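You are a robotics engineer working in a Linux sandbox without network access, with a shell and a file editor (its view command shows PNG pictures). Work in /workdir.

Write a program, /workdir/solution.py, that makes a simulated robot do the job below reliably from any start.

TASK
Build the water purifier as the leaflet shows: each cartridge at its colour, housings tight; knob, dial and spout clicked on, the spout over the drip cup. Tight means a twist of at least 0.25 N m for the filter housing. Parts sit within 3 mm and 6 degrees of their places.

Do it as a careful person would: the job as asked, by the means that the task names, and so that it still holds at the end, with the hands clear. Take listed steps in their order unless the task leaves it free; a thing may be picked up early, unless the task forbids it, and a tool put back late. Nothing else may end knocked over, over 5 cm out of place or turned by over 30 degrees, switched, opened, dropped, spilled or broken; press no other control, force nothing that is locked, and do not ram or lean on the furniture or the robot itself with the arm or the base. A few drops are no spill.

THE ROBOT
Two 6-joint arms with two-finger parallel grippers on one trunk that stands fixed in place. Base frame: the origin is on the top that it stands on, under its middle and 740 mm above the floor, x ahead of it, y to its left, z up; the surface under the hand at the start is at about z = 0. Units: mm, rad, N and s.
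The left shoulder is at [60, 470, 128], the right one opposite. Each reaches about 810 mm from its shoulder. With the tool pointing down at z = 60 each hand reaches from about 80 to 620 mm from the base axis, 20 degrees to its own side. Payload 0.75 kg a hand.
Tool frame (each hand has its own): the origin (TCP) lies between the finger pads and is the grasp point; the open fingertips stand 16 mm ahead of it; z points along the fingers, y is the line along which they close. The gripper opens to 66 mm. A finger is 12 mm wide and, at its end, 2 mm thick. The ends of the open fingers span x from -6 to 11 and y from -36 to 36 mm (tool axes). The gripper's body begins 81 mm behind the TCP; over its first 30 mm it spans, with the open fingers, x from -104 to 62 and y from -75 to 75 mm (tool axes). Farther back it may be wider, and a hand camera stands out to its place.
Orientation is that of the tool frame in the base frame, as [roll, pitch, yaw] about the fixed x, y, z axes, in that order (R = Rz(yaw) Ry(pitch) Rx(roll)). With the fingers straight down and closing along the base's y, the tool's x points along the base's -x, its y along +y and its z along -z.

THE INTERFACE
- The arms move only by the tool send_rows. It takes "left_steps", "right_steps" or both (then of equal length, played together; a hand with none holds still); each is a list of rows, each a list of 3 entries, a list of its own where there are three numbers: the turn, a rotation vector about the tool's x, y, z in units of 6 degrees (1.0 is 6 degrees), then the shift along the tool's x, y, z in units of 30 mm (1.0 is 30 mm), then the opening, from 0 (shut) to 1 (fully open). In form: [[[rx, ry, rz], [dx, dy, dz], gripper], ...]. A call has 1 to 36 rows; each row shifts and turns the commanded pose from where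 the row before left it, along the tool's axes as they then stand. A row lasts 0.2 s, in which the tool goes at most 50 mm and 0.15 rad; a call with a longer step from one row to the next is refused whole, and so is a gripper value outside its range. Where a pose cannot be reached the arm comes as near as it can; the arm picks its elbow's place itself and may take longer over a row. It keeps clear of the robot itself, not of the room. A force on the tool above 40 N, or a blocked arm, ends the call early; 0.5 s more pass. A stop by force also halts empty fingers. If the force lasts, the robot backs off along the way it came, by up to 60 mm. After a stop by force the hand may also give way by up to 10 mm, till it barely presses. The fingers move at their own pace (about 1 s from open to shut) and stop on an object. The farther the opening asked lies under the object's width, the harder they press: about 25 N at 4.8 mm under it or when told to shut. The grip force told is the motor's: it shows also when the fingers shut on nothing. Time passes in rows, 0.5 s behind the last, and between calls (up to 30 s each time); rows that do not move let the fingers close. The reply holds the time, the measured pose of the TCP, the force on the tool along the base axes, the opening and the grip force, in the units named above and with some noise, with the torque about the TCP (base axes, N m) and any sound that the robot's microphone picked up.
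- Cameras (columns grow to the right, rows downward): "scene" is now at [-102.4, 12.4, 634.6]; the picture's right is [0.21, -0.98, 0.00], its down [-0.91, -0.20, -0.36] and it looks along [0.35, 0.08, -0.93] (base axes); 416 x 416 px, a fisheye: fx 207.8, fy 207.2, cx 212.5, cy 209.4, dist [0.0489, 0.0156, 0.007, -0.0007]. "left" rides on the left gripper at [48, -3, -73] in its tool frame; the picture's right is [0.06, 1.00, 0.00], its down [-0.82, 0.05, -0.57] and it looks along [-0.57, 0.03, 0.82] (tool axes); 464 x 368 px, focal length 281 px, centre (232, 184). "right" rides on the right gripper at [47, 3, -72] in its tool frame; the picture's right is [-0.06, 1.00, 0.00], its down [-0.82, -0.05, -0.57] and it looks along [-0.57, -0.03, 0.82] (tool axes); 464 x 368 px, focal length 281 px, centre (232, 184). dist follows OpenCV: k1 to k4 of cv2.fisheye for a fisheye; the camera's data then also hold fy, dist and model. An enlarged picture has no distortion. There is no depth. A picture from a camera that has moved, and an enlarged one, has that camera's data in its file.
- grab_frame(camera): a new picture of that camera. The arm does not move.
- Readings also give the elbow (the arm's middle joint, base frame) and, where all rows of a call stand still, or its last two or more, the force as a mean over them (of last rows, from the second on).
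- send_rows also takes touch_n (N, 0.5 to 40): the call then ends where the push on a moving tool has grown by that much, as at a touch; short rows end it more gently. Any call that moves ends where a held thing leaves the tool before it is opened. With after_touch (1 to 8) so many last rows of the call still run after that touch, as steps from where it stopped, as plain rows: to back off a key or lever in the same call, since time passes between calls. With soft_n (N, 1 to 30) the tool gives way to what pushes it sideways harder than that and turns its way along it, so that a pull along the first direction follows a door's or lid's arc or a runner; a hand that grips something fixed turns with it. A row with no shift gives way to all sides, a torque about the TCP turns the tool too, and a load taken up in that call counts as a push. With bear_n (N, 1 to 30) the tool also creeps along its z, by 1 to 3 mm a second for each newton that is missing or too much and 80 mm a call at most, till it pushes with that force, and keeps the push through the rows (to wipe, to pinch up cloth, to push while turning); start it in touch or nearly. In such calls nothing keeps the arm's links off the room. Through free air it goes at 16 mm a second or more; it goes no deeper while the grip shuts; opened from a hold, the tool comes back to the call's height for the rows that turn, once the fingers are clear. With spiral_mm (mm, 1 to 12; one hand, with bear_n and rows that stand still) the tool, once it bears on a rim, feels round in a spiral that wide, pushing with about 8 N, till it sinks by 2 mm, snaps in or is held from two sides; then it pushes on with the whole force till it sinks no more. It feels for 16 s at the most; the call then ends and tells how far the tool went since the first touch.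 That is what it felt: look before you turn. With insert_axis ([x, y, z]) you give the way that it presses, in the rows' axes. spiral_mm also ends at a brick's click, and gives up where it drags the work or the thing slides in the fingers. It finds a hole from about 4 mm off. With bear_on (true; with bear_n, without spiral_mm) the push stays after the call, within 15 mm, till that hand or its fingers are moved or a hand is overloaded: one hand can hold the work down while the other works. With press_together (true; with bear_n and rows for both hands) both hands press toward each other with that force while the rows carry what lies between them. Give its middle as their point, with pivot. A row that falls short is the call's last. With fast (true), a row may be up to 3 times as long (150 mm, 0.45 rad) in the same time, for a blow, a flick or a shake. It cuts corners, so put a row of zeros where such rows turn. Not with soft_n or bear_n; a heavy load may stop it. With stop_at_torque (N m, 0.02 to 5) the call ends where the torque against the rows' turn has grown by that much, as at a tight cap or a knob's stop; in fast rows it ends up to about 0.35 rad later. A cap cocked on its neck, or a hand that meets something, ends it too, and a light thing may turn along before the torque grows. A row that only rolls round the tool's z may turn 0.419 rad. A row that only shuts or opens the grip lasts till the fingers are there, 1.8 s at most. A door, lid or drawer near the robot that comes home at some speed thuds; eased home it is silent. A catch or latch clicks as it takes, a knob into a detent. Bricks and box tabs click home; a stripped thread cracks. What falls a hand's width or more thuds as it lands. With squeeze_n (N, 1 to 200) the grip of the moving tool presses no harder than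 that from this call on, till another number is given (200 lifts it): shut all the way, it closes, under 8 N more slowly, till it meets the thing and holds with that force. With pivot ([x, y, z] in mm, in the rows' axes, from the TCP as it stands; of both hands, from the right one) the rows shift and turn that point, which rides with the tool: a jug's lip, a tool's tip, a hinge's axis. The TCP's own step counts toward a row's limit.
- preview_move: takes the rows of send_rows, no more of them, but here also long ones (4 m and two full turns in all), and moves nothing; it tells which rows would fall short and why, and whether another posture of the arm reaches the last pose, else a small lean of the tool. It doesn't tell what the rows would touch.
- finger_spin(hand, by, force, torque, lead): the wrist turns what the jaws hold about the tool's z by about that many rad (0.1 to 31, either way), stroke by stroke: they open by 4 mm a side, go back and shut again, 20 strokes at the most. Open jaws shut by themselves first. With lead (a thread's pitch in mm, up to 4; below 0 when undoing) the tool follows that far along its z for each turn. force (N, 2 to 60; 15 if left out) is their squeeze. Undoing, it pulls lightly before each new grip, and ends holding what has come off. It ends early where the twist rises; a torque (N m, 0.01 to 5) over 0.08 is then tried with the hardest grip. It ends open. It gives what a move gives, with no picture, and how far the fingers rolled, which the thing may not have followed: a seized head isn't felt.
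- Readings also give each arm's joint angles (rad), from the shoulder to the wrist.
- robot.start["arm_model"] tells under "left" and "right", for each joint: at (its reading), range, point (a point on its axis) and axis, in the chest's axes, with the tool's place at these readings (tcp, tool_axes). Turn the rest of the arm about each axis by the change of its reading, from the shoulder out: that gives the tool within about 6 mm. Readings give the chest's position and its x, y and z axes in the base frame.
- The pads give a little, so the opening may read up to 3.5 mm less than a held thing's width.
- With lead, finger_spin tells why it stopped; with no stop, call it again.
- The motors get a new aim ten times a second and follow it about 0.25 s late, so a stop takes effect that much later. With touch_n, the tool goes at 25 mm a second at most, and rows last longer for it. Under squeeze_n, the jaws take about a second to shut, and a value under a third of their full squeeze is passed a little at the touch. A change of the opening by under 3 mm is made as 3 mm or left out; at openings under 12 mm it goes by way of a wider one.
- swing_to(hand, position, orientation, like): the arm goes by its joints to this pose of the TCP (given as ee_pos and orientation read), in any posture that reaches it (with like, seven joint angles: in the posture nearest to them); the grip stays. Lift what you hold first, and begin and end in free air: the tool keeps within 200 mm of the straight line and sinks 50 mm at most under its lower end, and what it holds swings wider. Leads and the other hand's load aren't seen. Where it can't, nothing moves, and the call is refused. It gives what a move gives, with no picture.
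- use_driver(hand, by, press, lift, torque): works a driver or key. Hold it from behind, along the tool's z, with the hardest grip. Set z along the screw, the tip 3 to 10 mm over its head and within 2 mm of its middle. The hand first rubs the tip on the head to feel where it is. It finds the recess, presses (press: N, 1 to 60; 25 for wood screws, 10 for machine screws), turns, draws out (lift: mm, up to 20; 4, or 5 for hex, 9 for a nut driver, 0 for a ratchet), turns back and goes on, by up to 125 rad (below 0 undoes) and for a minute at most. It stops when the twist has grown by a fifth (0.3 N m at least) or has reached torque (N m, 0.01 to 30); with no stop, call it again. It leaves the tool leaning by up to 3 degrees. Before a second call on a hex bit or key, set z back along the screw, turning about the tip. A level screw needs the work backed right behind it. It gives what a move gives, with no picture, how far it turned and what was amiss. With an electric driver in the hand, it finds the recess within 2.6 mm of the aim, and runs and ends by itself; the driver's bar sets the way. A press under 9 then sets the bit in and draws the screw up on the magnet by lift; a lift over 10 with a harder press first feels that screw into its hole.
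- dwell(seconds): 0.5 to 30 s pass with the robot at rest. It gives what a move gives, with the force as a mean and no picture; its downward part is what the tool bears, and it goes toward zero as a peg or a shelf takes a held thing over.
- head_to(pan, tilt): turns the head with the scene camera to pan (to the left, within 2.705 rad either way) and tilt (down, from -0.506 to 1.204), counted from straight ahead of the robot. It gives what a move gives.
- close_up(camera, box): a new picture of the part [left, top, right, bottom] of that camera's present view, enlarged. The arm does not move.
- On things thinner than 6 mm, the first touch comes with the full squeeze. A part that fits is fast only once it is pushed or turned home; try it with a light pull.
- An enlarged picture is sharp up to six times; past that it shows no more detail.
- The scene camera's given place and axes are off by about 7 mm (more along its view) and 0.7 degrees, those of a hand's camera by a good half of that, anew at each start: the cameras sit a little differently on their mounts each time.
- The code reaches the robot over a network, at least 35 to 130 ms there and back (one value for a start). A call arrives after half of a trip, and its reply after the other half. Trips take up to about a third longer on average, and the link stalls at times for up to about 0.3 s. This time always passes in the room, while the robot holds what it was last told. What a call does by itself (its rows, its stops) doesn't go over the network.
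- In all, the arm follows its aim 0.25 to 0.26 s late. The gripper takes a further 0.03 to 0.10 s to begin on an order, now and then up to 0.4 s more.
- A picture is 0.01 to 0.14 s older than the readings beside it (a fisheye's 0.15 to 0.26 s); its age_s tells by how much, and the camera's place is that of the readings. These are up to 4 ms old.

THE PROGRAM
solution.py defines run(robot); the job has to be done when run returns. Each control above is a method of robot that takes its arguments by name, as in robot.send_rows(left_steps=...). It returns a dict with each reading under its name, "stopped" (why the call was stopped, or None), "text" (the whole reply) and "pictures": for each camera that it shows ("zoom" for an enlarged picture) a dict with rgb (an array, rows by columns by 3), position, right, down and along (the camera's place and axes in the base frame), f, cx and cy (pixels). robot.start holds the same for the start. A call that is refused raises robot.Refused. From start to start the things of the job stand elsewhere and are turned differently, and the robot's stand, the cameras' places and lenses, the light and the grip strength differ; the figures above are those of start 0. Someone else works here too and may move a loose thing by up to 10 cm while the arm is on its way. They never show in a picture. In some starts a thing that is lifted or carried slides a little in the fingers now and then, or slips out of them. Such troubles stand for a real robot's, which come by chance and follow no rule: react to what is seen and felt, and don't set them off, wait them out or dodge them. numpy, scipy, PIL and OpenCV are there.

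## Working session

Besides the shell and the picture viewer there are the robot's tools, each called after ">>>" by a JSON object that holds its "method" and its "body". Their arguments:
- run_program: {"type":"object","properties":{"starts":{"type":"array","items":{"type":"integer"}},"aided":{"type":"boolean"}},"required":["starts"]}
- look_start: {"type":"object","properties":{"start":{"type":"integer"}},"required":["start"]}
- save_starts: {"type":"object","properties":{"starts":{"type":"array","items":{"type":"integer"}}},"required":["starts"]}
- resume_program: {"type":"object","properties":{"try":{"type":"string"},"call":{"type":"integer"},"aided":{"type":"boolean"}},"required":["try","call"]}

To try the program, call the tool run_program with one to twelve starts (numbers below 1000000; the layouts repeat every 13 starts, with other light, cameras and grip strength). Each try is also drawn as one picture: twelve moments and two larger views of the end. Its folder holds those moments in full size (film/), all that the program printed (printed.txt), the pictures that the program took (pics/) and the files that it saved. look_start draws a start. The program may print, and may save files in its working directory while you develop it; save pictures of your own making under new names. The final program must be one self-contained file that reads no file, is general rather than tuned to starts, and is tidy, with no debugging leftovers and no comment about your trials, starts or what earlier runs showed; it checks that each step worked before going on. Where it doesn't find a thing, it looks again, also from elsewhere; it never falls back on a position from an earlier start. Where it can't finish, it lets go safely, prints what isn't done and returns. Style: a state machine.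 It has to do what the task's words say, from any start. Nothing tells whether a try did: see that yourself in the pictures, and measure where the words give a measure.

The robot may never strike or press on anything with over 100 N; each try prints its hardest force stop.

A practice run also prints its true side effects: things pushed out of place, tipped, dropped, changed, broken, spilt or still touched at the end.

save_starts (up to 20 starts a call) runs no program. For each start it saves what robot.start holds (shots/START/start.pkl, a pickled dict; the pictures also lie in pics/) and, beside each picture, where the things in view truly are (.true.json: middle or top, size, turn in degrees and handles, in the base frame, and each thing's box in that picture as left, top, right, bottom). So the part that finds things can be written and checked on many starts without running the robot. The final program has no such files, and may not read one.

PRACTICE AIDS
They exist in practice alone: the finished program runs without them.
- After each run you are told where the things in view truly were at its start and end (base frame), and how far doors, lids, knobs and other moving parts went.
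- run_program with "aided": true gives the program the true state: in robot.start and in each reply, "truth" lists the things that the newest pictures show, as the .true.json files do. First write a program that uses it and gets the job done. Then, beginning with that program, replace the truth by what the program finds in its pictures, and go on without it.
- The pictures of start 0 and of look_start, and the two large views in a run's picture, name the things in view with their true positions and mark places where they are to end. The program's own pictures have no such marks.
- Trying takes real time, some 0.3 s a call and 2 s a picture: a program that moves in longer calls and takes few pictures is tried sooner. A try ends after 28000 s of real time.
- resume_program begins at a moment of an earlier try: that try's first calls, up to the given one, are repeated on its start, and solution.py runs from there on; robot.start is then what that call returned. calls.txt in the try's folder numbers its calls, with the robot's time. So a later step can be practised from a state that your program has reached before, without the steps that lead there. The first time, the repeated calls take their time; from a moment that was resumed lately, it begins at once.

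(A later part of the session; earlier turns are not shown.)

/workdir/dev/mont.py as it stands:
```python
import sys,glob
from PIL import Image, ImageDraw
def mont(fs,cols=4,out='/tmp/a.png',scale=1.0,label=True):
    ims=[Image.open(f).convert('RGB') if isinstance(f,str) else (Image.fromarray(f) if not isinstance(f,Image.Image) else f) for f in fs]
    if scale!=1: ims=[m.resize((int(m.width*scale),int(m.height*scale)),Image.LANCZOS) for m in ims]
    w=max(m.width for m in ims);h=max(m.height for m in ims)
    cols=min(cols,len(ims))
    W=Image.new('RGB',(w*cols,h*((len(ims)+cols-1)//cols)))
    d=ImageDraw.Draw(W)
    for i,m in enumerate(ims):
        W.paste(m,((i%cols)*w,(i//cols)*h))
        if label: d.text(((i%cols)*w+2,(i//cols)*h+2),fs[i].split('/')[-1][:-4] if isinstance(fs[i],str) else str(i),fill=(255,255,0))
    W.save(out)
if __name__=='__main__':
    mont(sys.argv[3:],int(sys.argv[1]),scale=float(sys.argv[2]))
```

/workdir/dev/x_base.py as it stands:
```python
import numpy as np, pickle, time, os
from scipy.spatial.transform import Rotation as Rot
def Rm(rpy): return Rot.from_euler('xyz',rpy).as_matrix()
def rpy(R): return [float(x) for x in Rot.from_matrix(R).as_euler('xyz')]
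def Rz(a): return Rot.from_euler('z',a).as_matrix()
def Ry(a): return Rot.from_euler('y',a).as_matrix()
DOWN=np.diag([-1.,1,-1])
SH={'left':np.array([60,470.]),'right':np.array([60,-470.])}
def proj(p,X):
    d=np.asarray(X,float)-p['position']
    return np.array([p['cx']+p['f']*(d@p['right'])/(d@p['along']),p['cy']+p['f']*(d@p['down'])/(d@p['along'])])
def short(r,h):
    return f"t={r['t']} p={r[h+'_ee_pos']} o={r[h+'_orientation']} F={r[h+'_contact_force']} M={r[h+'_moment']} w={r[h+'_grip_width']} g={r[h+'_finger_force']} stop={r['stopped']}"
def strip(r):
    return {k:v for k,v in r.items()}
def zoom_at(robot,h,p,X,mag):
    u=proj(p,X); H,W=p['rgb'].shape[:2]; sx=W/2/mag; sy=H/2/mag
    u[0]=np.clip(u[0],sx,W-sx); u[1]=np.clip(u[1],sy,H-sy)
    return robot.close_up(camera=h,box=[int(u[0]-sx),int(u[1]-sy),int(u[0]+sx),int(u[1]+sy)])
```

View /tmp/a.png

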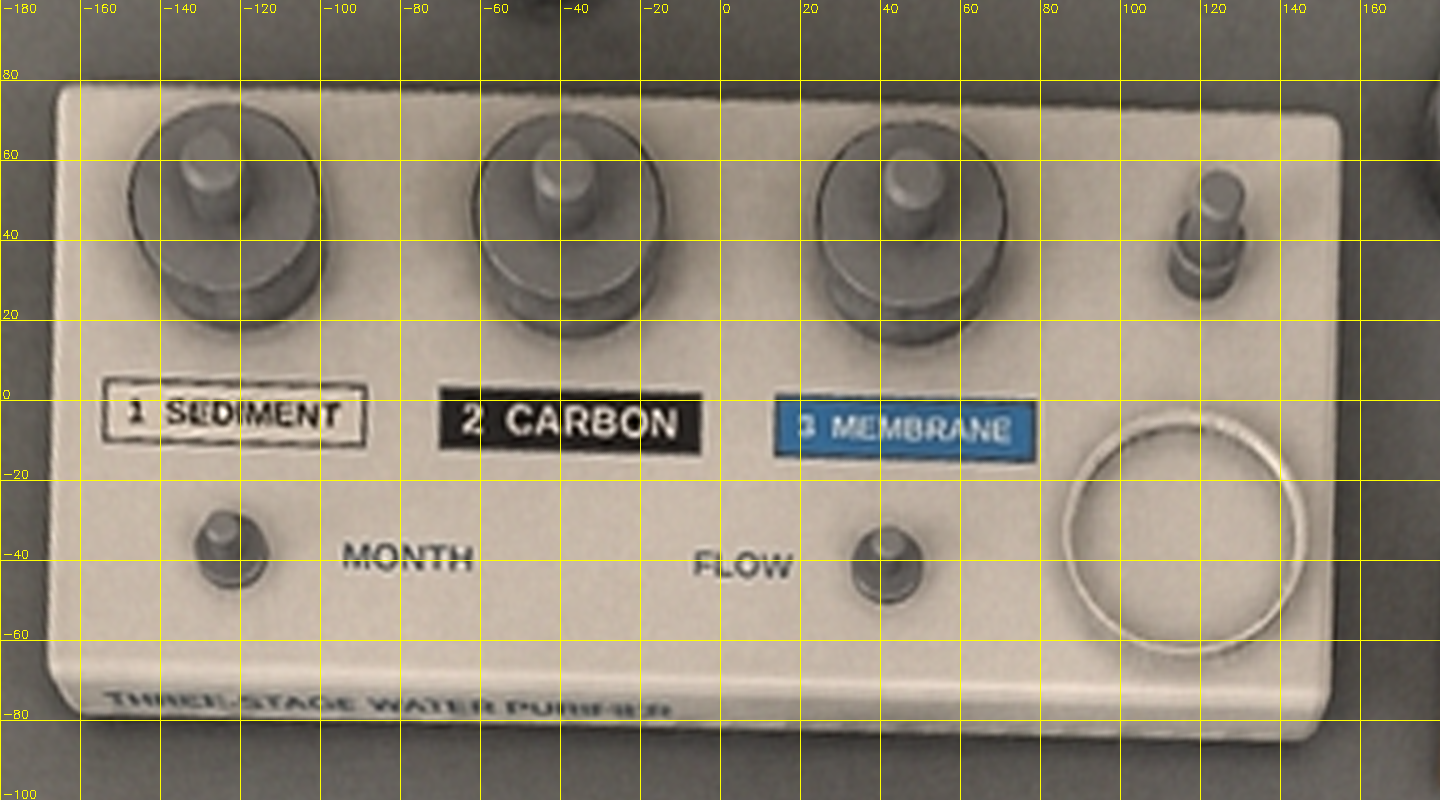

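```bash
cd /workdir; cat > dev/reach.py <<'EOF'
import json,sys,pickle,numpy as np
sys.path.insert(0,'/workdir/dev')
from x_base import *
pts={'h1':(-116,38),'h2':(-32,38),'h3':(52,38),'dial':(-116,-42),'knob':(48,-42),'cup':(124,-32),'stub':(124,36)}
for i in range(13):
    T=json.load(open(f'/workdir/shots/{i}/pics/000_scene.true.json'))['things']
    B=T[0];C=np.array(B['centre'][:2]);R=Rz(np.radians(B['yaw']))[:2,:2]
    s=pickle.load(open(f'/workdir/shots/{i}/start.pkl','rb'))
    print(i,' '.join(f"{k}:L{np.linalg.norm(C+R@v-SH['left']):.0f}/R{np.linalg.norm(C+R@v-SH['right']):.0f}" for k,v in pts.items()), s['chest position'], s['arm_model']['right']['point'][1], s['head pan, tilt'], round(s['pictures']['left']['f']),round(s['pictures']['right']['f']))
    print('    ',' '.join(f"{t['name'].split()[-1][:4]}:{min(np.linalg.norm(np.array(t['centre'][:2])-SH[h]) for h in SH):.0f}" for t in T[1:]))
EOF
python3 dev/reach.py
```

```text
0 h1:L601/R519 h2:L535/R509 h3:L475/R512 dial:L558/R598 knob:L422/R591 cup:L375/R593 stub:L428/R527 [0.0, -0.0, 128.2] [60.0, -470.0, 0.0] [0.211, 1.201] 281 281
     ring:353 cart:276 ring:307 cart:201 ring:284 cart:396 coll:279 cup:278 gril:435 hous:509 hous:466 hous:391 spou:410 knob:211 dial:213
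1 h1:L609/R374 h2:L529/R454 h3:L450/R536 dial:L636/R407 knob:L489/R555 cup:L420/R624 stub:L385/R606 [-0.1, -0.0, 128.0] [60.0, -470.0, 0.0] [-0.206, 1.115] 281 281
     ring:449 cart:277 ring:399 cart:252 cart:323 coll:599 cup:139 gril:515 hous:483 hous:424 hous:355 spou:328 knob:425 dial:192 bloc:346
2 h1:L462/R645 h2:L527/R569 h3:L597/R494 dial:L412/R619 knob:L556/R463 cup:L629/R398 stub:L658/R432 [0.1, -0.1, 128.1] [60.0, -470.0, 0.0] [0.024, 0.764] 281 281
     ring:362 cart:263 ring:315 cart:221 cart:353 coll:582 cup:432 gril:376 hous:392 hous:445 hous:464 spou:289 knob:275 dial:232 bloc:299
3 h1:L415/R543 h2:L424/R581 h3:L448/R627 dial:L495/R470 knob:L522/R563 cup:L541/R623 stub:L481/R672 [-0.1, -0.1, 128.1] [60.0, -470.0, 0.0] [0.044, 1.103] 281 281
     ring:379 cart:312 ring:339 cart:233 ring:320 cart:333 coll:455 cup:557 gril:223 hous:511 hous:411 hous:394 spou:420 knob:631 dial:205
4 h1:L521/R648 h2:L588/R579 h3:L658/R515 dial:L473/R608 knob:L617/R467 cup:L691/R415 stub:L720/R464 [0.0, 0.0, 127.9] [60.0, -470.0, 0.0] [0.045, 0.724] 281 281
     ring:381 cart:275 ring:317 cart:312 ring:267 cart:304 coll:404 cup:403 gril:421 hous:584 hous:428 hous:420 spou:277 knob:380 dial:273
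5 h1:L583/R658 h2:L633/R583 h3:L690/R511 dial:L518/R629 knob:L632/R476 cup:L698/R413 stub:L741/R451 [0.1, -0.1, 128.0] [60.0, -470.0, 0.0] [-0.161, 1.201] 281 281
     ring:424 cart:328 ring:366 cart:292 ring:323 cart:397 coll:418 cup:362 gril:549 hous:499 hous:445 hous:430 spou:330 knob:446 dial:282
6 h1:L526/R648 h2:L598/R587 h3:L672/R532 dial:L486/R599 knob:L638/R473 cup:L713/R432 stub:L737/R489 [0.0, -0.0, 128.1] [60.0, -470.0, 0.0] [-0.166, 1.155] 281 281
     ring:419 cart:291 ring:364 cart:232 ring:325 cart:231 coll:444 cup:506 gril:324 hous:495 hous:370 hous:318 spou:260 knob:177 dial:416
7 h1:L580/R565 h2:L551/R509 h3:L533/R461 dial:L508/R624 knob:L455/R533 cup:L459/R494 stub:L527/R431 [-0.0, -0.1, 128.1] [60.0, -470.0, 0.0] [0.037, 0.703] 281 281
     ring:330 cart:371 ring:285 cart:252 ring:265 cart:480 coll:188 cup:304 gril:522 hous:566 hous:609 hous:418 spou:412 knob:228 dial:151
8 h1:L565/R575 h2:L523/R531 h3:L492/R497 dial:L500/R642 knob:L417/R575 cup:L406/R548 stub:L473/R481 [-0.0, 0.1, 128.0] [60.0, -470.0, 0.0] [0.04, 0.967] 281 281
     ring:315 cart:243 ring:233 cart:251 ring:161 cart:268 coll:340 cup:182 gril:356 hous:449 hous:405 hous:390 spou:365 knob:445 dial:341
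9 h1:L497/R489 h2:L524/R525 h3:L563/R571 dial:L575/R415 knob:L631/R506 cup:L661/R567 stub:L605/R615 [0.0, -0.1, 128.1] [60.0, -470.0, 0.0] [0.197, 1.199] 281 281
     ring:464 cart:264 ring:422 cart:198 ring:396 cart:309 coll:412 cup:258 gril:210 hous:413 hous:392 hous:345 spou:334 knob:471 dial:238
10 h1:L381/R597 h2:L421/R616 h3:L473/R646 dial:L456/R518 knob:L533/R573 cup:L573/R620 stub:L526/R678 [0.0, -0.0, 128.0] [60.0, -470.0, 0.0] [-0.021, 0.78] 281 281
     ring:451 cart:352 ring:400 cart:267 ring:363 cart:398 coll:194 cup:291 gril:358 hous:528 hous:456 hous:436 spou:471 knob:351 dial:148
11 h1:L509/R675 h2:L562/R598 h3:L623/R523 dial:L447/R650 knob:L569/R493 cup:L638/R427 stub:L677/R460 [-0.0, 0.1, 128.0] [60.0, -470.0, 0.0] [0.112, 1.052] 281 281
     ring:399 cart:187 ring:344 cart:155 ring:307 cart:291 coll:316 cup:191 gril:228 hous:458 hous:346 hous:425 spou:312 knob:262 dial:358
12 h1:L720/R460 h2:L642/R511 h3:L565/R571 dial:L752/R528 knob:L609/R624 cup:L540/R671 stub:L503/R627 [0.1, 0.2, 128.0] [60.0, -470.0, 0.0] [0.059, 1.194] 281 281
     ring:387 cart:238 ring:312 cart:273 ring:249 cart:271 coll:348 cup:270 gril:320 hous:456 hous:375 hous:513 spou:330 knob:406 dial:337
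```

```bash
cd /workdir; cat >> dev/x_base.py <<'EOF'
def fish(p,X):
    d=np.asarray(X,float)-p['position']; x,y,z=d@p['right'],d@p['down'],d@p['along']
    r=np.hypot(x,y); th=np.arctan2(r,z); k=p['dist']; td=th*(1+k[0]*th**2+k[1]*th**4+k[2]*th**6+k[3]*th**8)
    return np.array([p['cx']+p['f']*td*x/r,p['cy']+p['fy']*td*y/r])
EOF
cat dev/x_base.py > solution.py; cat >> solution.py <<'EOF'
def run(robot):
    log=[robot.start]
    robot.swing_to(hand='left',position=[300,400,300],orientation=[3.1416,0,3.1416])
    h='right'
    robot.head_to(pan=-0.55,tilt=0.35)
    p=robot.grab_frame(camera='scene')['pictures']['scene']
    cam=p['position']
    P=np.array([420,-330,430.])
    d=P+[0,0,60]-cam; d/=np.linalg.norm(d)
    z=np.array([0,0,-1.]); z-=d*(z@d); z/=np.linalg.norm(z)
    R0=np.stack([-d,np.cross(z,-d),z],1)
    for roll,op in ((0,1),(0,0),(1.571,0),(0.785,0),(-1.571,1)):
        R=R0@Rz(roll)
        try: r=robot.swing_to(hand=h,position=list(P),orientation=rpy(R))
        except robot.Refused as e: print('ref',roll); continue
        r=robot.send_rows(right_steps=[[[0,0,0],[0,0,0],op]]*6); log.append(r)
        u=fish(p,P-R[:,2]*75)
        r=robot.close_up(camera='scene',box=[int(u[0]-45),int(u[1]-45),int(u[0]+45),int(u[1]+45)]); log.append(r)
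        r=robot.grab_frame(camera=h); log.append(r)
    pickle.dump(log,open('log.pkl','wb'))
EOF
```

```text
(no output)
```

>>> {"method": "run_program", "body": {"starts": [8]}}

```text
start 8: the program ran to its end; ended at 3 s after 8 calls; force stops 0; side effects: none; picture: runs/006_start8/film.png
truly, at the start (base frame, mm): purifier base middle [265.0, 42.0, 28.0], turned -179.0 degrees; sealing ring middle [303.0, 270.0, 17.0], turned -61.0 degrees; sediment cartridge middle [181.0, -259.0, 48.0], turned -74.0 degrees; sealing ring middle [259.0, 348.0, 17.0], turned -61.0 degrees; carbon cartridge middle [310.0, -446.0, 48.0], turned 37.0 degrees; sealing ring middle [215.0, 427.0, 17.0], turned -61.0 degrees; membrane cartridge middle [257.0, -288.0, 48.0], turned -115.0 degrees; spout collar middle [217.0, 168.0, 5.0], turned -49.0 degrees; drip cup middle [215.0, -374.0, 11.0], turned 154.0 degrees; drip grille middle [396.0, 353.0, 5.0], turned -85.0 degrees; filter housing middle [383.0, -158.0, 29.0], turned -57.0 degrees; filter housing middle [429.0, -303.0, 29.0], turned 160.0 degrees; filter housing middle [444.0, -401.0, 57.0], turned -96.0 degrees; swan-neck spout middle [251.0, -159.0, 73.0], turned -117.0 degrees; flow knob middle [281.0, -84.0, 10.0], turned 46.0 degrees; month dial middle [127.0, -136.0, 7.0], turned 40.0 degrees
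truly, at the end (base frame, mm): purifier base middle [265.0, 42.0, 28.0], turned -179.0 degrees; sealing ring middle [303.0, 270.0, 17.0], turned -61.0 degrees; sediment cartridge middle [181.0, -259.0, 48.0], turned -74.0 degrees; sealing ring middle [259.0, 348.0, 17.0], turned -61.0 degrees; carbon cartridge middle [310.0, -446.0, 48.0], turned 37.0 degrees; membrane cartridge middle [257.0, -288.0, 48.0], turned -115.0 degrees; spout collar middle [217.0, 168.0, 5.0], turned -49.0 degrees; drip cup middle [215.0, -374.0, 11.0], turned 154.0 degrees; drip grille middle [396.0, 353.0, 5.0], turned -85.0 degrees; filter housing middle [383.0, -158.0, 29.0], turned -57.0 degrees; filter housing middle [429.0, -303.0, 29.0], turned 160.0 degrees; filter housing middle [444.0, -401.0, 57.0], turned -96.0 degrees; swan-neck spout middle [251.0, -159.0, 73.0], turned -117.0 degrees; flow knob middle [281.0, -84.0, 10.0], turned 46.0 degrees; month dial middle [127.0, -136.0, 7.0], turned 40.0 degrees; peg block middle [271.0, -169.0, 14.0], turned -117.0 degrees
ref 0
ref 0
ref 1.571
ref 0.785
ref -1.571
```

```bash
cd /workdir; cat > dev/grip_view.py <<'EOF'
import pickle,sys,numpy as np,cv2,glob
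sys.path.insert(0,'/workdir/dev')
from x_base import *
from mont import mont
log=pickle.load(open(sorted(glob.glob('runs/*/log.pkl'))[-1],'rb'))
out=[]
for i in range(1,len(log),3):
    r=log[i];p=log[i+1]['pictures']['zoom']
    R=Rm(r['right_orientation']);P=np.array(r['right_ee_pos'])
    d=R.T@(P-p['position']); ax=np.array([-d[1],d[0],0]); ax/=np.linalg.norm(ax)
    s=2.5
    a,b=np.meshgrid(np.arange(-120,120,1/s),np.arange(-200,40,1/s))
    X=(a[...,None]*ax+b[...,None]*np.array([0,0,1]))@R.T+P-p['position']
    x=p['cx']+p['f']*(X@p['right'])/(X@p['along']);y=p['cy']+p['f']*(X@p['down'])/(X@p['along'])
    im=cv2.remap(p['rgb'],x.astype('f4'),y.astype('f4'),cv2.INTER_CUBIC)
    im=(255*(im/255.)**0.55).astype('u1')
    for g in range(-120,120,20):
        k=int((g+120)*s); cv2.line(im,(k,0),(k,600),(255,255,0),1); cv2.putText(im,str(g),(k+2,26),0,.35,(255,0,0))
    for g in range(-200,40,20):
        k=int((g+200)*s); cv2.line(im,(0,k),(600,k),(255,255,0),1); cv2.putText(im,str(g),(2,k-2),0,.35,(255,0,0))
    print(ax.round(2)); out.append(im)
out.append(log[6]['pictures']['right']['rgb'])
mont(out,3)
EOF
python3 dev/grip_view.py
```

```text
Traceback (most recent call last):
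  File "/workdir/dev/grip_view.py", line 22, in <module>
    out.append(log[6]['pictures']['right']['rgb'])
               ~~~^^^
IndexError: list index out of range
```

View /tmp/a.png

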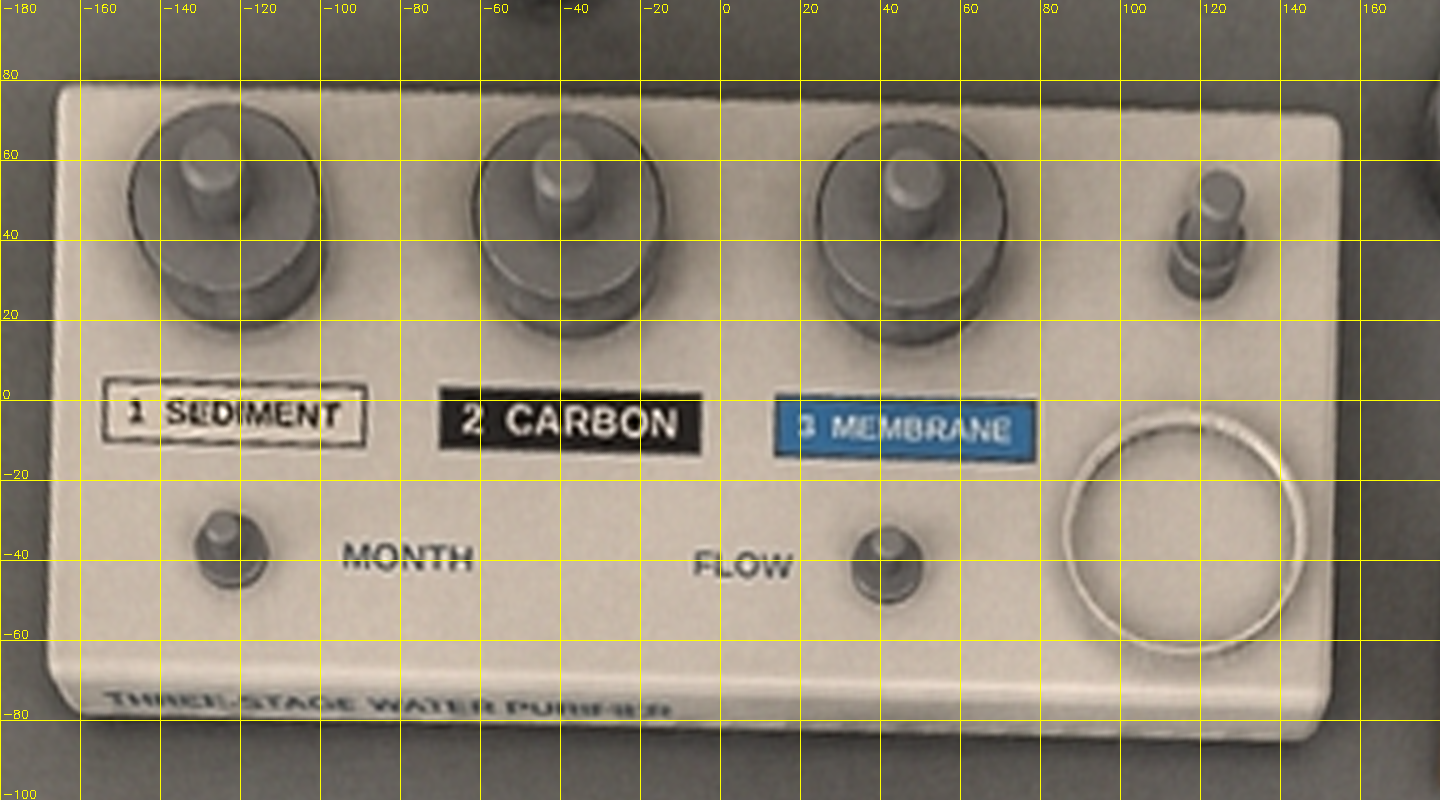

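```bash
cd /workdir; cat >> dev/x_base.py <<'EOF'
def rx(a): c,s=np.cos(a),np.sin(a); return np.array([[1,0,0],[0,c,-s],[0,s,c]])
def ry(a): c,s=np.cos(a),np.sin(a); return np.array([[c,0,s],[0,1,0],[-s,0,c]])
def rz(a): c,s=np.cos(a),np.sin(a); return np.array([[c,-s,0],[s,c,0],[0,0,1]])
SG={'left':-1,'right':1}
TOOL0=np.array([[0,0,1.],[0,1,0],[-1,0,0]])
L1=np.hypot(300,60);BEND=np.arctan2(60,300);L2=300.;L3=199.7
def fk(h,q):
    s=SG[h]; S=np.r_[SH[h],128.]
    A=rz(s*q[0]); E=S+A@ry(q[1]+BEND)@[0,0,L1]
    F=A@ry(q[1]+q[2]-np.pi/2); W=E+F[:,0]*L2
    G=F@rx(s*q[3])@ry(q[4])@rx(s*q[5])
    return W+G[:,0]*L3,G@TOOL0
def ik(h,P,R):
    s=SG[h]; d=np.asarray(P)-R[:,2]*L3-np.r_[SH[h],128.]
    a=np.arctan2(d[1],d[0]); D=np.linalg.norm(d)
    if D>L1+L2-0.1: return None
    q1=np.arctan2(np.hypot(d[0],d[1]),d[2])-np.arccos((L1**2+D**2-L2**2)/(2*L1*D))-BEND
    q2=np.pi-np.arccos((L1**2+L2**2-D**2)/(2*L1*L2))+BEND
    M=(rz(a)@ry(q1+q2-np.pi/2)).T@R@TOOL0.T
    q4=np.arccos(np.clip(M[0,0],-1,1)); q3=np.arctan2(M[1,0],-M[2,0]); q5=np.arctan2(M[0,1],M[0,2])
    return np.array([s*a,q1,q2,s*q3,q4,s*q5])
EOF
python3 - <<'EOF'
import pickle,sys,numpy as np
sys.path.insert(0,'/workdir/dev')
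from x_base import *
np.set_printoptions(precision=3,suppress=True,linewidth=200)
log=pickle.load(open('runs/004_start2/log.pkl','rb'))
for r in log[3::8]:
  if 'cmd' in r:
    for h in SH:
        q=np.delete(r[h+'_joint angles'],2); P,R=fk(h,q)
        Rr=Rm(r[h+'_orientation'])
        if np.linalg.norm(r['cmd'][0]-P)<50: print(h,P-r[h+'_ee_pos'],Rot.from_matrix(R.T@Rr).as_rotvec(),ik(h,r[h+'_ee_pos'],Rr)-q, 'cmd-read',ik(h,*r['cmd'])-q)
EOF
python3 - <<'EOF'
import re
s=open('/workdir/solution.py').read()
body=s[s.index('def run'):]
body=body.replace("pan=-0.55,tilt=0.35","pan=-0.65,tilt=0.55").replace("P=np.array([420,-330,430.])","P=np.array([380,-330,260.])")
body=body.replace("z=np.array([0,0,-1.]); z-=d*(z@d); z/=np.linalg.norm(z)","z=np.array([0.5,0.8,-0.3]); z-=d*(z@d); z/=np.linalg.norm(z)").replace("P=np.array([380,-330,260.])","P=np.array([450,-150,300.])").replace("pan=-0.65,tilt=0.55","pan=-0.4,tilt=0.5")
open('/workdir/solution.py','w').write(open('/workdir/dev/x_base.py').read()+body)
import sys; sys.path.insert(0,'/workdir/dev')
from x_base import *
cam=np.array([-55,-15,675.]);P=np.array([450,-150,300.]);d=P+[0,0,60]-cam; d/=np.linalg.norm(d)
z=np.array([0.5,0.8,-0.3]); z-=d*(z@d); z/=np.linalg.norm(z)
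R0=np.stack([-d,np.cross(z,-d),z],1)
for roll in (0,1.571,-1.571): print(ik('right',P,R0@rz(roll)))
EOF
```

```text
right [0.222 0.431 0.292] [0.001 0.002 0.001] [-0.    -0.001  0.002  0.001  0.     0.001] cmd-read [-0.001 -0.01  -0.015  0.002  0.001  0.006]
right [ 0.643 -0.191 -0.125] [ 0.001 -0.001 -0.001] [ 0.002 -0.001  0.001 -0.003 -0.001  0.004] cmd-read [-0.003 -0.02   0.    -0.002 -0.009  0.005]
right [ 0.285  0.098 -0.088] [-0.    -0.    -0.001] [ 0.    -0.002  0.003  0.    -0.002 -0.   ] cmd-read [ 0.001 -0.044  0.012  0.    -0.01  -0.007]
right [ 0.002 -0.112 -1.082] [ 0.    -0.002  0.   ] [ 0.    -0.001 -0.002 -0.001  0.001  0.001] cmd-read [ 0.004 -0.015  0.003  0.003 -0.007  0.007]
left [ 1.056 -0.036 -0.043] [ 0.001 -0.001 -0.001] [ 0.001 -0.004  0.008  0.001 -0.003  0.002] cmd-read [-0.003 -0.016 -0.003 -0.    -0.008 -0.008]
left [ 0.684 -0.21  -0.586] [ 0.002  0.001 -0.002] [ 0.001 -0.004  0.006  0.001 -0.003  0.002] cmd-read [ 0.007 -0.011 -0.016 -0.003  0.001  0.01 ]
left [ 0.041 -0.376 -0.286] [ 0.    -0.002 -0.001] [-0.    -0.002  0.002  0.    -0.001  0.001] cmd-read [ 0.005 -0.026  0.007  0.    -0.016  0.006]
left [ 0.147  0.102 -0.987] [ 0.001 -0.004 -0.001] [ 0.    -0.005  0.006 -0.    -0.005  0.002] cmd-read [ 0.005 -0.01  -0.022 -0.003  0.005  0.006]
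[0.34245979 0.1005265  1.80645156 1.6485916  1.02775352 0.21779161]
[0.34245979 0.1005265  1.80645156 1.6485916  1.02775352 1.78879161]
[ 0.34245979  0.1005265   1.80645156  1.6485916   1.02775352 -1.35320839]
```

>>> {"method": "run_program", "body": {"starts": [8]}}

```text
start 8: the program ran to its end; ended at 23 s after 23 calls; force stops 0; side effects: none; picture: runs/007_start8/film.png
truly, at the start (base frame, mm): purifier base middle [265.0, 42.0, 28.0], turned -179.0 degrees; sealing ring middle [303.0, 270.0, 17.0], turned -61.0 degrees; sediment cartridge middle [181.0, -259.0, 48.0], turned -74.0 degrees; sealing ring middle [259.0, 348.0, 17.0], turned -61.0 degrees; carbon cartridge middle [310.0, -446.0, 48.0], turned 37.0 degrees; sealing ring middle [215.0, 427.0, 17.0], turned -61.0 degrees; membrane cartridge middle [257.0, -288.0, 48.0], turned -115.0 degrees; spout collar middle [217.0, 168.0, 5.0], turned -49.0 degrees; drip cup middle [215.0, -374.0, 11.0], turned 154.0 degrees; drip grille middle [396.0, 353.0, 5.0], turned -85.0 degrees; filter housing middle [383.0, -158.0, 29.0], turned -57.0 degrees; filter housing middle [429.0, -303.0, 29.0], turned 160.0 degrees; filter housing middle [444.0, -401.0, 57.0], turned -96.0 degrees; swan-neck spout middle [251.0, -159.0, 73.0], turned -117.0 degrees; flow knob middle [281.0, -84.0, 10.0], turned 46.0 degrees; month dial middle [127.0, -136.0, 7.0], turned 40.0 degrees
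truly, at the end (base frame, mm): purifier base middle [265.0, 42.0, 28.0], turned -179.0 degrees; sealing ring middle [303.0, 270.0, 17.0], turned -61.0 degrees; sediment cartridge middle [181.0, -259.0, 48.0], turned -74.0 degrees; sealing ring middle [259.0, 348.0, 17.0], turned -61.0 degrees; carbon cartridge middle [310.0, -446.0, 48.0], turned 37.0 degrees; sealing ring middle [215.0, 427.0, 17.0], turned -61.0 degrees; membrane cartridge middle [257.0, -288.0, 48.0], turned -115.0 degrees; spout collar middle [217.0, 168.0, 5.0], turned -49.0 degrees; drip cup middle [215.0, -374.0, 11.0], turned 154.0 degrees; drip grille middle [396.0, 353.0, 5.0], turned -85.0 degrees; filter housing middle [383.0, -158.0, 29.0], turned -57.0 degrees; filter housing middle [429.0, -303.0, 29.0], turned 160.0 degrees; filter housing middle [444.0, -401.0, 57.0], turned -96.0 degrees; swan-neck spout middle [251.0, -159.0, 73.0], turned -117.0 degrees; flow knob middle [281.0, -84.0, 10.0], turned 46.0 degrees; month dial middle [127.0, -136.0, 7.0], turned 40.0 degrees
```

```bash
cd /workdir; python3 dev/grip_view.py
```

```text
[ 0.07 -1.    0.  ]
[ 0.07 -1.    0.  ]
[-1.   -0.08  0.  ]
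[-0.67 -0.75  0.  ]
[1.   0.07 0.  ]
```

View /tmp/a.png

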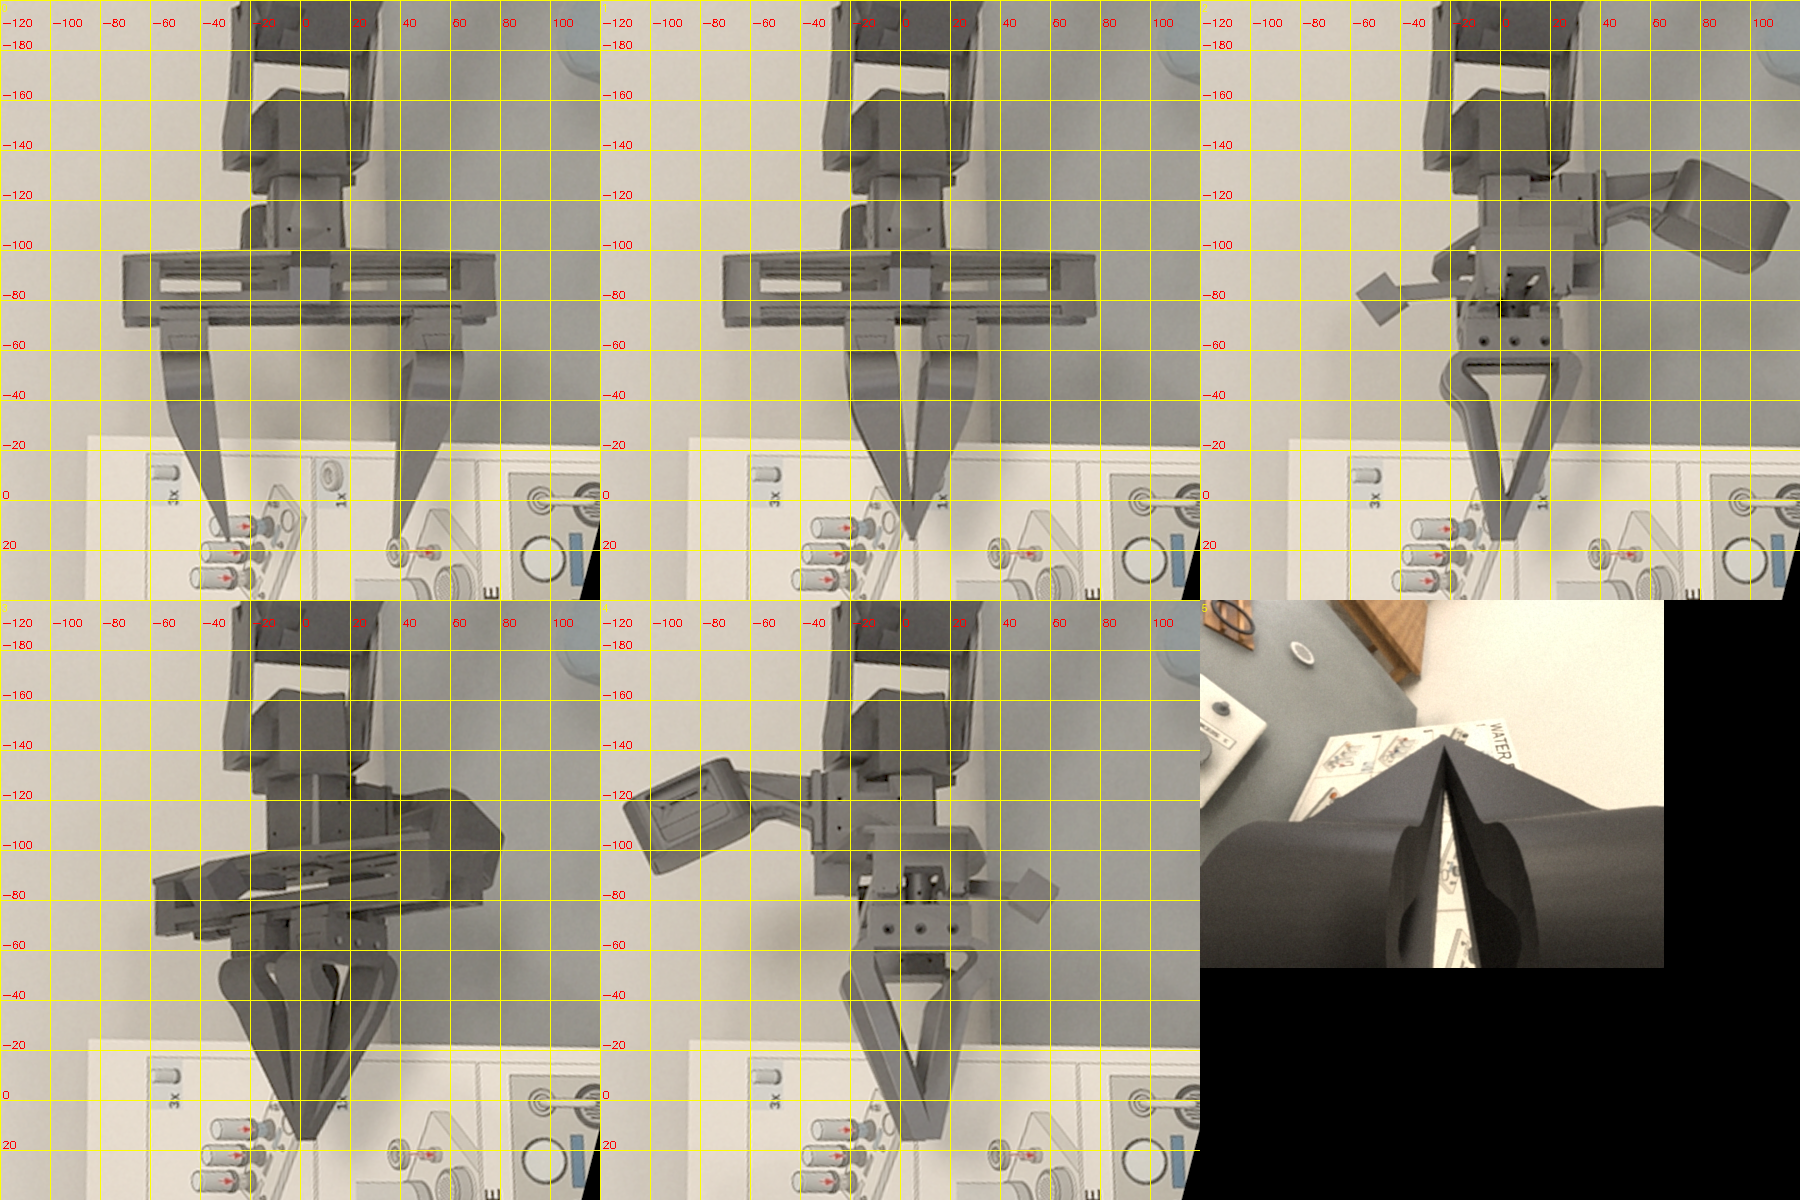

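```bash
cd /workdir
cat > dev/ba.py <<'EOF'
import pickle,sys,numpy as np,cv2,glob
sys.path.insert(0,'/workdir/dev')
from x_base import *
from mont import mont
from scipy.ndimage import map_coordinates
from scipy.optimize import least_squares
np.set_printoptions(precision=2,suppress=True,linewidth=200)
G0=dict(pitch=84.,u0=-32.,hv=38.,hr=24.2,hz=13.,lv=-8.,lw=33.,lh=8.,lu=-32.,du=-116.,dv=-42.,ku=48.,kv=-42.,pr=9.,pz=2.5,su=124.,sv=36.,sr=8.,cu=124.,cv=-32.,cr=30.5,cz=3.,ex=162.,ey=75.,ez=-2.,ex2=162.,ey2=75.)
KEYS=list(G0)
def cyl(c,r,z0,z1,cam,n=40):
    a=np.arange(n)*2*np.pi/n; d=np.stack([np.cos(a),np.sin(a),0*a],1)
    return a,d
def model(g,cam,sel=None):
    """points, outward directions (towards brighter side) ; top plane z=0"""
    X=[];N=[];K=[]
    def line(p,q,n,k,step=3):
        m=max(2,int(np.linalg.norm(np.subtract(q,p))/step+.5)) if sel is None else 0
        m=k[1]
        t=(np.arange(m)+.5)/m
        X.append(np.array(p)+t[:,None]*np.subtract(q,p));N.append(np.tile(n,(m,1)));K.extend([k[0]]*m)
    for i in (-1,0,1):
        u=g['lu']+i*g['pitch'];v=g['lv'];w=g['lw'];h=g['lh']
        if i>=0:
            line([u-w+2,v+h,0],[u+w-2,v+h,0],[0,1,0],(0,20));line([u-w+2,v-h,0],[u+w-2,v-h,0],[0,-1,0],(0,20))
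            line([u-w,v-h+2,0],[u-w,v+h-2,0],[-1,0,0],(0,6));line([u+w,v-h+2,0],[u+w,v+h-2,0],[1,0,0],(0,6))
        else:
            w-=.5;h-=.5
            line([u-w+2,v+h,0],[u+w-2,v+h,0],[0,1,0],(1,20));line([u-w+2,v-h,0],[u+w-2,v-h,0],[0,-1,0],(1,20))
            line([u-w,v-h+2,0],[u-w,v+h-2,0],[-1,0,0],(1,6));line([u+w,v-h+2,0],[u+w,v+h-2,0],[1,0,0],(1,6))
    def cyl(u,v,r,z1,n,k,top=True):
        a=np.arange(n)*2*np.pi/n; d=np.stack([np.cos(a),np.sin(a),0*a],1)
        P=np.array([u,v,0])+r*d
        f=((cam-P)*d).sum(1)
        P[:,2]=np.where(f>0,0,z1)
        X.append(P);N.append(d);K.extend(np.where((f>0)|top,k,-1))
    for i in (-1,0,1): cyl(g['u0']+i*g['pitch'],g['hv'],g['hr'],g['hz'],48,2)
    cyl(g['du'],g['dv'],g['pr'],g['pz'],20,3,False);cyl(g['ku'],g['kv'],g['pr'],g['pz'],20,3,False);cyl(g['su'],g['sv'],g['sr'],10,16,3,False)
    z=g['ez']
    line([-150,g['ey'],z],[150,g['ey'],z],[0,-1,0],(4 if cam[1]<70 else -1,40));line([-150,-g['ey2'],z],[150,-g['ey2'],z],[0,1,0],(4 if cam[1]>-70 else -1,40))
    line([g['ex'],-65,z],[g['ex'],65,z],[-1,0,0],(4 if cam[0]<155 else -1,20));line([-g['ex2'],-65,z],[-g['ex2'],65,z],[1,0,0],(4 if cam[0]>-155 else -1,20))
    return np.concatenate(X).astype(float),np.concatenate(N).astype(float),np.array(K)
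def pr(v,R,t,X):
    c=(X-t)@R; return np.stack([v['cx']+v['f']*c[:,0]/c[:,2],v['cy']+v['f']*c[:,1]/c[:,2]],1),c[:,2]
def normals(v,R,t,X,N):
    T=np.cross([0,0,1.],N); u,z=pr(v,R,t,X); d=pr(v,R,t,X+.1*T)[0]-u; n=np.stack([d[:,1],-d[:,0]],1); n/=np.linalg.norm(n,axis=1,keepdims=True)
    n*=np.sign(((pr(v,R,t,X+.1*N)[0]-u)*n).sum(1))[:,None]
    return u,n,z
def samp(im,u): return map_coordinates(im,[u[...,1]-.5,u[...,0]-.5],order=1,mode='nearest')
def prep(p):
    v=dict(p); g=p['rgb'].astype('f4').mean(2); v['g']=cv2.GaussianBlur(g,(0,0),.7)
    dark=(cv2.GaussianBlur(g,(0,0),1.5)<0.42*np.percentile(g,90)).astype('u1')
    n,lab=cv2.connectedComponents(cv2.morphologyEx(dark,cv2.MORPH_OPEN,np.ones((5,5),'u1')))
    m=np.isin(lab,[l for l in (lab[-20,20],lab[-20,-20],lab[200,5],lab[200,-5]) if l])
    v['mask']=cv2.dilate(m.astype('u1'),np.ones((9,9),'u1')).astype('f4')
    return v
def measure(v,R,t,g,reach):
    X,N,K=model(g,t); u,n,z=normals(v,R,t,X,N)
    H,W=v['g'].shape
    ok=(K>=0)&(z>20)&(u[:,0]>4)&(u[:,0]<W-4)&(u[:,1]>4)&(u[:,1]<H-4)&(samp(v['mask'],u)<.1)
    s=np.arange(-reach,reach+.01,.5)
    P=u[:,None]+s[None,:,None]*n[:,None]; nn=n[:,None]
    a,b,c=samp(v['g'],P+nn*.7),samp(v['g'],P),samp(v['g'],P-nn*.7)
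    e=np.where((K==1)[:,None],(samp(v['g'],P+nn*1.5)+samp(v['g'],P-nn*1.5)-2*b)/2,a-c)
    i=np.clip((e*np.exp(-.5*(s/reach)**2)).argmax(1),1,len(s)-2); r=np.arange(len(u))
    e0,e1,e2=e[r,i-1],e[r,i],e[r,i+1]
    ok&=(e1>5)&(e1>=e0)&(e1>=e2)
    d=s[i]+.25*(e2-e0)/np.maximum(2*e1-e0-e2,1e-3)
    return ok,u+d[:,None]*n,n,K
def upd(R,t,x): return R@Rot.from_rotvec(x[:3]/200).as_matrix(),t+x[3:]
def fit(v,R,t,g,reaches):
    for reach in reaches:
        ok,m,n,K=measure(v,R,t,g,reach); X=model(g,t)[0][ok]
        if ok.sum()<30: return R,t,0,9
        f=lambda x:((pr(v,*upd(R,t,x),X)[0]-m[ok])*n[ok]).sum(1)
        s=least_squares(f,np.zeros(6),loss='cauchy',f_scale=reach/6); R,t=upd(R,t,s.x)
    return R,t,(abs(s.fun)<.7).sum(),np.median(abs(s.fun))
def coarse(v,R,t,g):
    X,N,K=model(g,t); gs=cv2.GaussianBlur(v['g'],(0,0),2)
    gx=cv2.Sobel(gs,-1,1,0)/8*(1-v['mask']);gy=cv2.Sobel(gs,-1,0,1)/8*(1-v['mask']); mg=np.hypot(gx,gy); k=1/(mg+3); gx*=k;gy*=k
    best=(-1,); sel=(K>=0)&(K!=1)
    for a in np.radians(np.arange(-8,8.1,1)):
      for b in np.radians(np.arange(-8,8.1,1)):
        for c in np.radians([-4,-2,0,2,4]):
            R2=R@Rot.from_rotvec([a,b,c]).as_matrix(); u,n,z=normals(v,R2,t,X[sel][::2],N[sel][::2])
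            ok=(z>20)&(u>0).all(1)&(u[:,0]<463)&(u[:,1]<367); ui=u[ok].astype(int)
            sc=(gx[ui[:,1],ui[:,0]]*n[ok,0]+gy[ui[:,1],ui[:,0]]*n[ok,1]).sum()
            if sc>best[0]: best=(sc,R2)
    return best[1]
def draw(v,R,t,g):
    im=cv2.resize(v['rgb'],None,fx=2,fy=2); X,N,K=model(g,t); u,z=pr(v,R,t,X)
    for a,k in zip(u,K):
        if k>=0 and abs(a).max()<2000: cv2.circle(im,tuple((a*2).astype(int).tolist()),1,(255,0,0),-1)
    return im
if __name__=='__main__':
    V=[]
    for run in ('004_start0','004_start2','004_start8'):
        log=pickle.load(open(f'runs/{run}/log.pkl','rb'))
        B=[t for t in log[0]['truth'] if t['name']=='purifier base'][0]
        C=np.array(B['centre']);C[2]=24;Rb=Rz(np.radians(B['yaw']))
        for i,r in enumerate(log):
            if 'cmd' in r:
                (h,p),=log[i+1]['pictures'].items(); v=prep(p); v.update(run=run,h=h,r={k:x for k,x in r.items() if k not in('truth','pictures','text')},C=C,Rb=Rb)
                R=Rb.T@np.stack([p['right'],p['down'],p['along']],1); R=Rot.from_matrix(R).as_matrix(); t=Rb.T@(p['position']-C)
                v['R0'],v['t0']=R,t
                R,t,n,e=fit(v,coarse(v,R,t,G0),t,G0,[12,10,8,6,4,3,3]); v['R'],v['t'],v['n']=R,t,n; V.append(v)
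                print(run,h,n,round(e,2),np.degrees(Rot.from_matrix(v['R0'].T@R).as_rotvec()),t-v['t0'])
    pickle.dump(V,open('/tmp/V.pkl','wb'))
    mont([draw(v,v['R'],v['t'],G0) for v in V[30:34]],2)
EOF
time python3 dev/ba.py | awk 'NR%3==0'
```

```text
004_start0 right 160 0.11 [-1.   -1.53 -5.97] [-0.35 10.32  9.16]
004_start0 right 166 0.26 [-2.41 -0.01 -6.45] [-1.48  8.53  5.92]
004_start0 right 202 0.14 [-2.04  3.37 -6.99] [ 1.01 11.34  2.27]
004_start0 right 111 0.46 [-2.5   4.1  -7.13] [-8.62 13.99  3.92]
004_start0 left 238 0.29 [0.85 4.32 4.51] [-3.95  7.17  1.8 ]
004_start0 left 207 0.3 [ 2.44 -1.52  4.15] [-4.72 -4.67  0.61]
004_start0 left 195 0.45 [0.54 5.02 4.02] [-7.27 11.42  1.83]
004_start0 left 192 0.26 [2.56 5.96 3.01] [-3.11 12.62 -1.91]
004_start0 left 225 0.31 [-0.87  3.7   3.22] [-7.02  6.45  4.25]
004_start0 left 236 0.22 [2.22 0.36 4.17] [-5.26 -4.16  0.23]
004_start2 right 174 0.27 [-2.15  0.24  3.21] [ 2.68 -3.08 16.44]
004_start2 right 171 0.28 [0.77 1.03 3.34] [-3.85 -6.06 16.73]
004_start2 right 116 0.66 [1.64 3.71 6.02] [-0.75 12.33 15.  ]
004_start2 right 229 0.3 [-4.18  0.78  3.54] [4.15 6.68 6.5 ]
004_start2 left 169 0.34 [ 1.86 -0.17 -1.59] [-4.18 -0.9   8.67]
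004_start2 left 118 0.33 [ 2.71  1.11 -0.85] [-1.02 -0.46  8.4 ]
004_start2 left 154 0.42 [-0.4   1.54 -0.55] [-0.32  5.28  1.9 ]
004_start2 left 205 0.35 [ 2.04  0.71 -1.29] [-2.65 -1.63  5.89]
004_start2 left 217 0.35 [ 0.32  1.73 -0.52] [0.85 4.35 1.3 ]
004_start2 left 223 0.36 [ 1.38  0.68 -1.2 ] [-2.97 -2.05  1.25]
004_start8 right 119 0.41 [ 1.58 -0.43  0.42] [-9.11 12.24 -5.63]
004_start8 right 210 0.3 [0.98 0.47 0.22] [-9.12 21.14 -6.92]
004_start8 right 208 0.31 [0.55 1.09 0.42] [-12.35  11.55  -5.71]
004_start8 left 165 0.24 [-2.53  3.03  0.14] [ 0.8  -3.52 -4.09]
004_start8 left 167 0.37 [ 3.79  1.71 -1.34] [ 4.66 13.69  4.03]
004_start8 left 179 0.28 [1.05 3.15 0.12] [ 3.27  6.99 -1.71]
004_start8 left 156 0.26 [ 2.15  3.06 -0.59] [ 4.25  9.02 -0.07]
004_start8 left 236 0.21 [-0.5   0.79  0.99] [0.08 7.08 1.53]
004_start8 left 166 0.33 [0.94 2.5  0.32] [-2.18  9.73  0.15]
real	0m19.242s
user	0m18.775s
sys	0m0.581s
```

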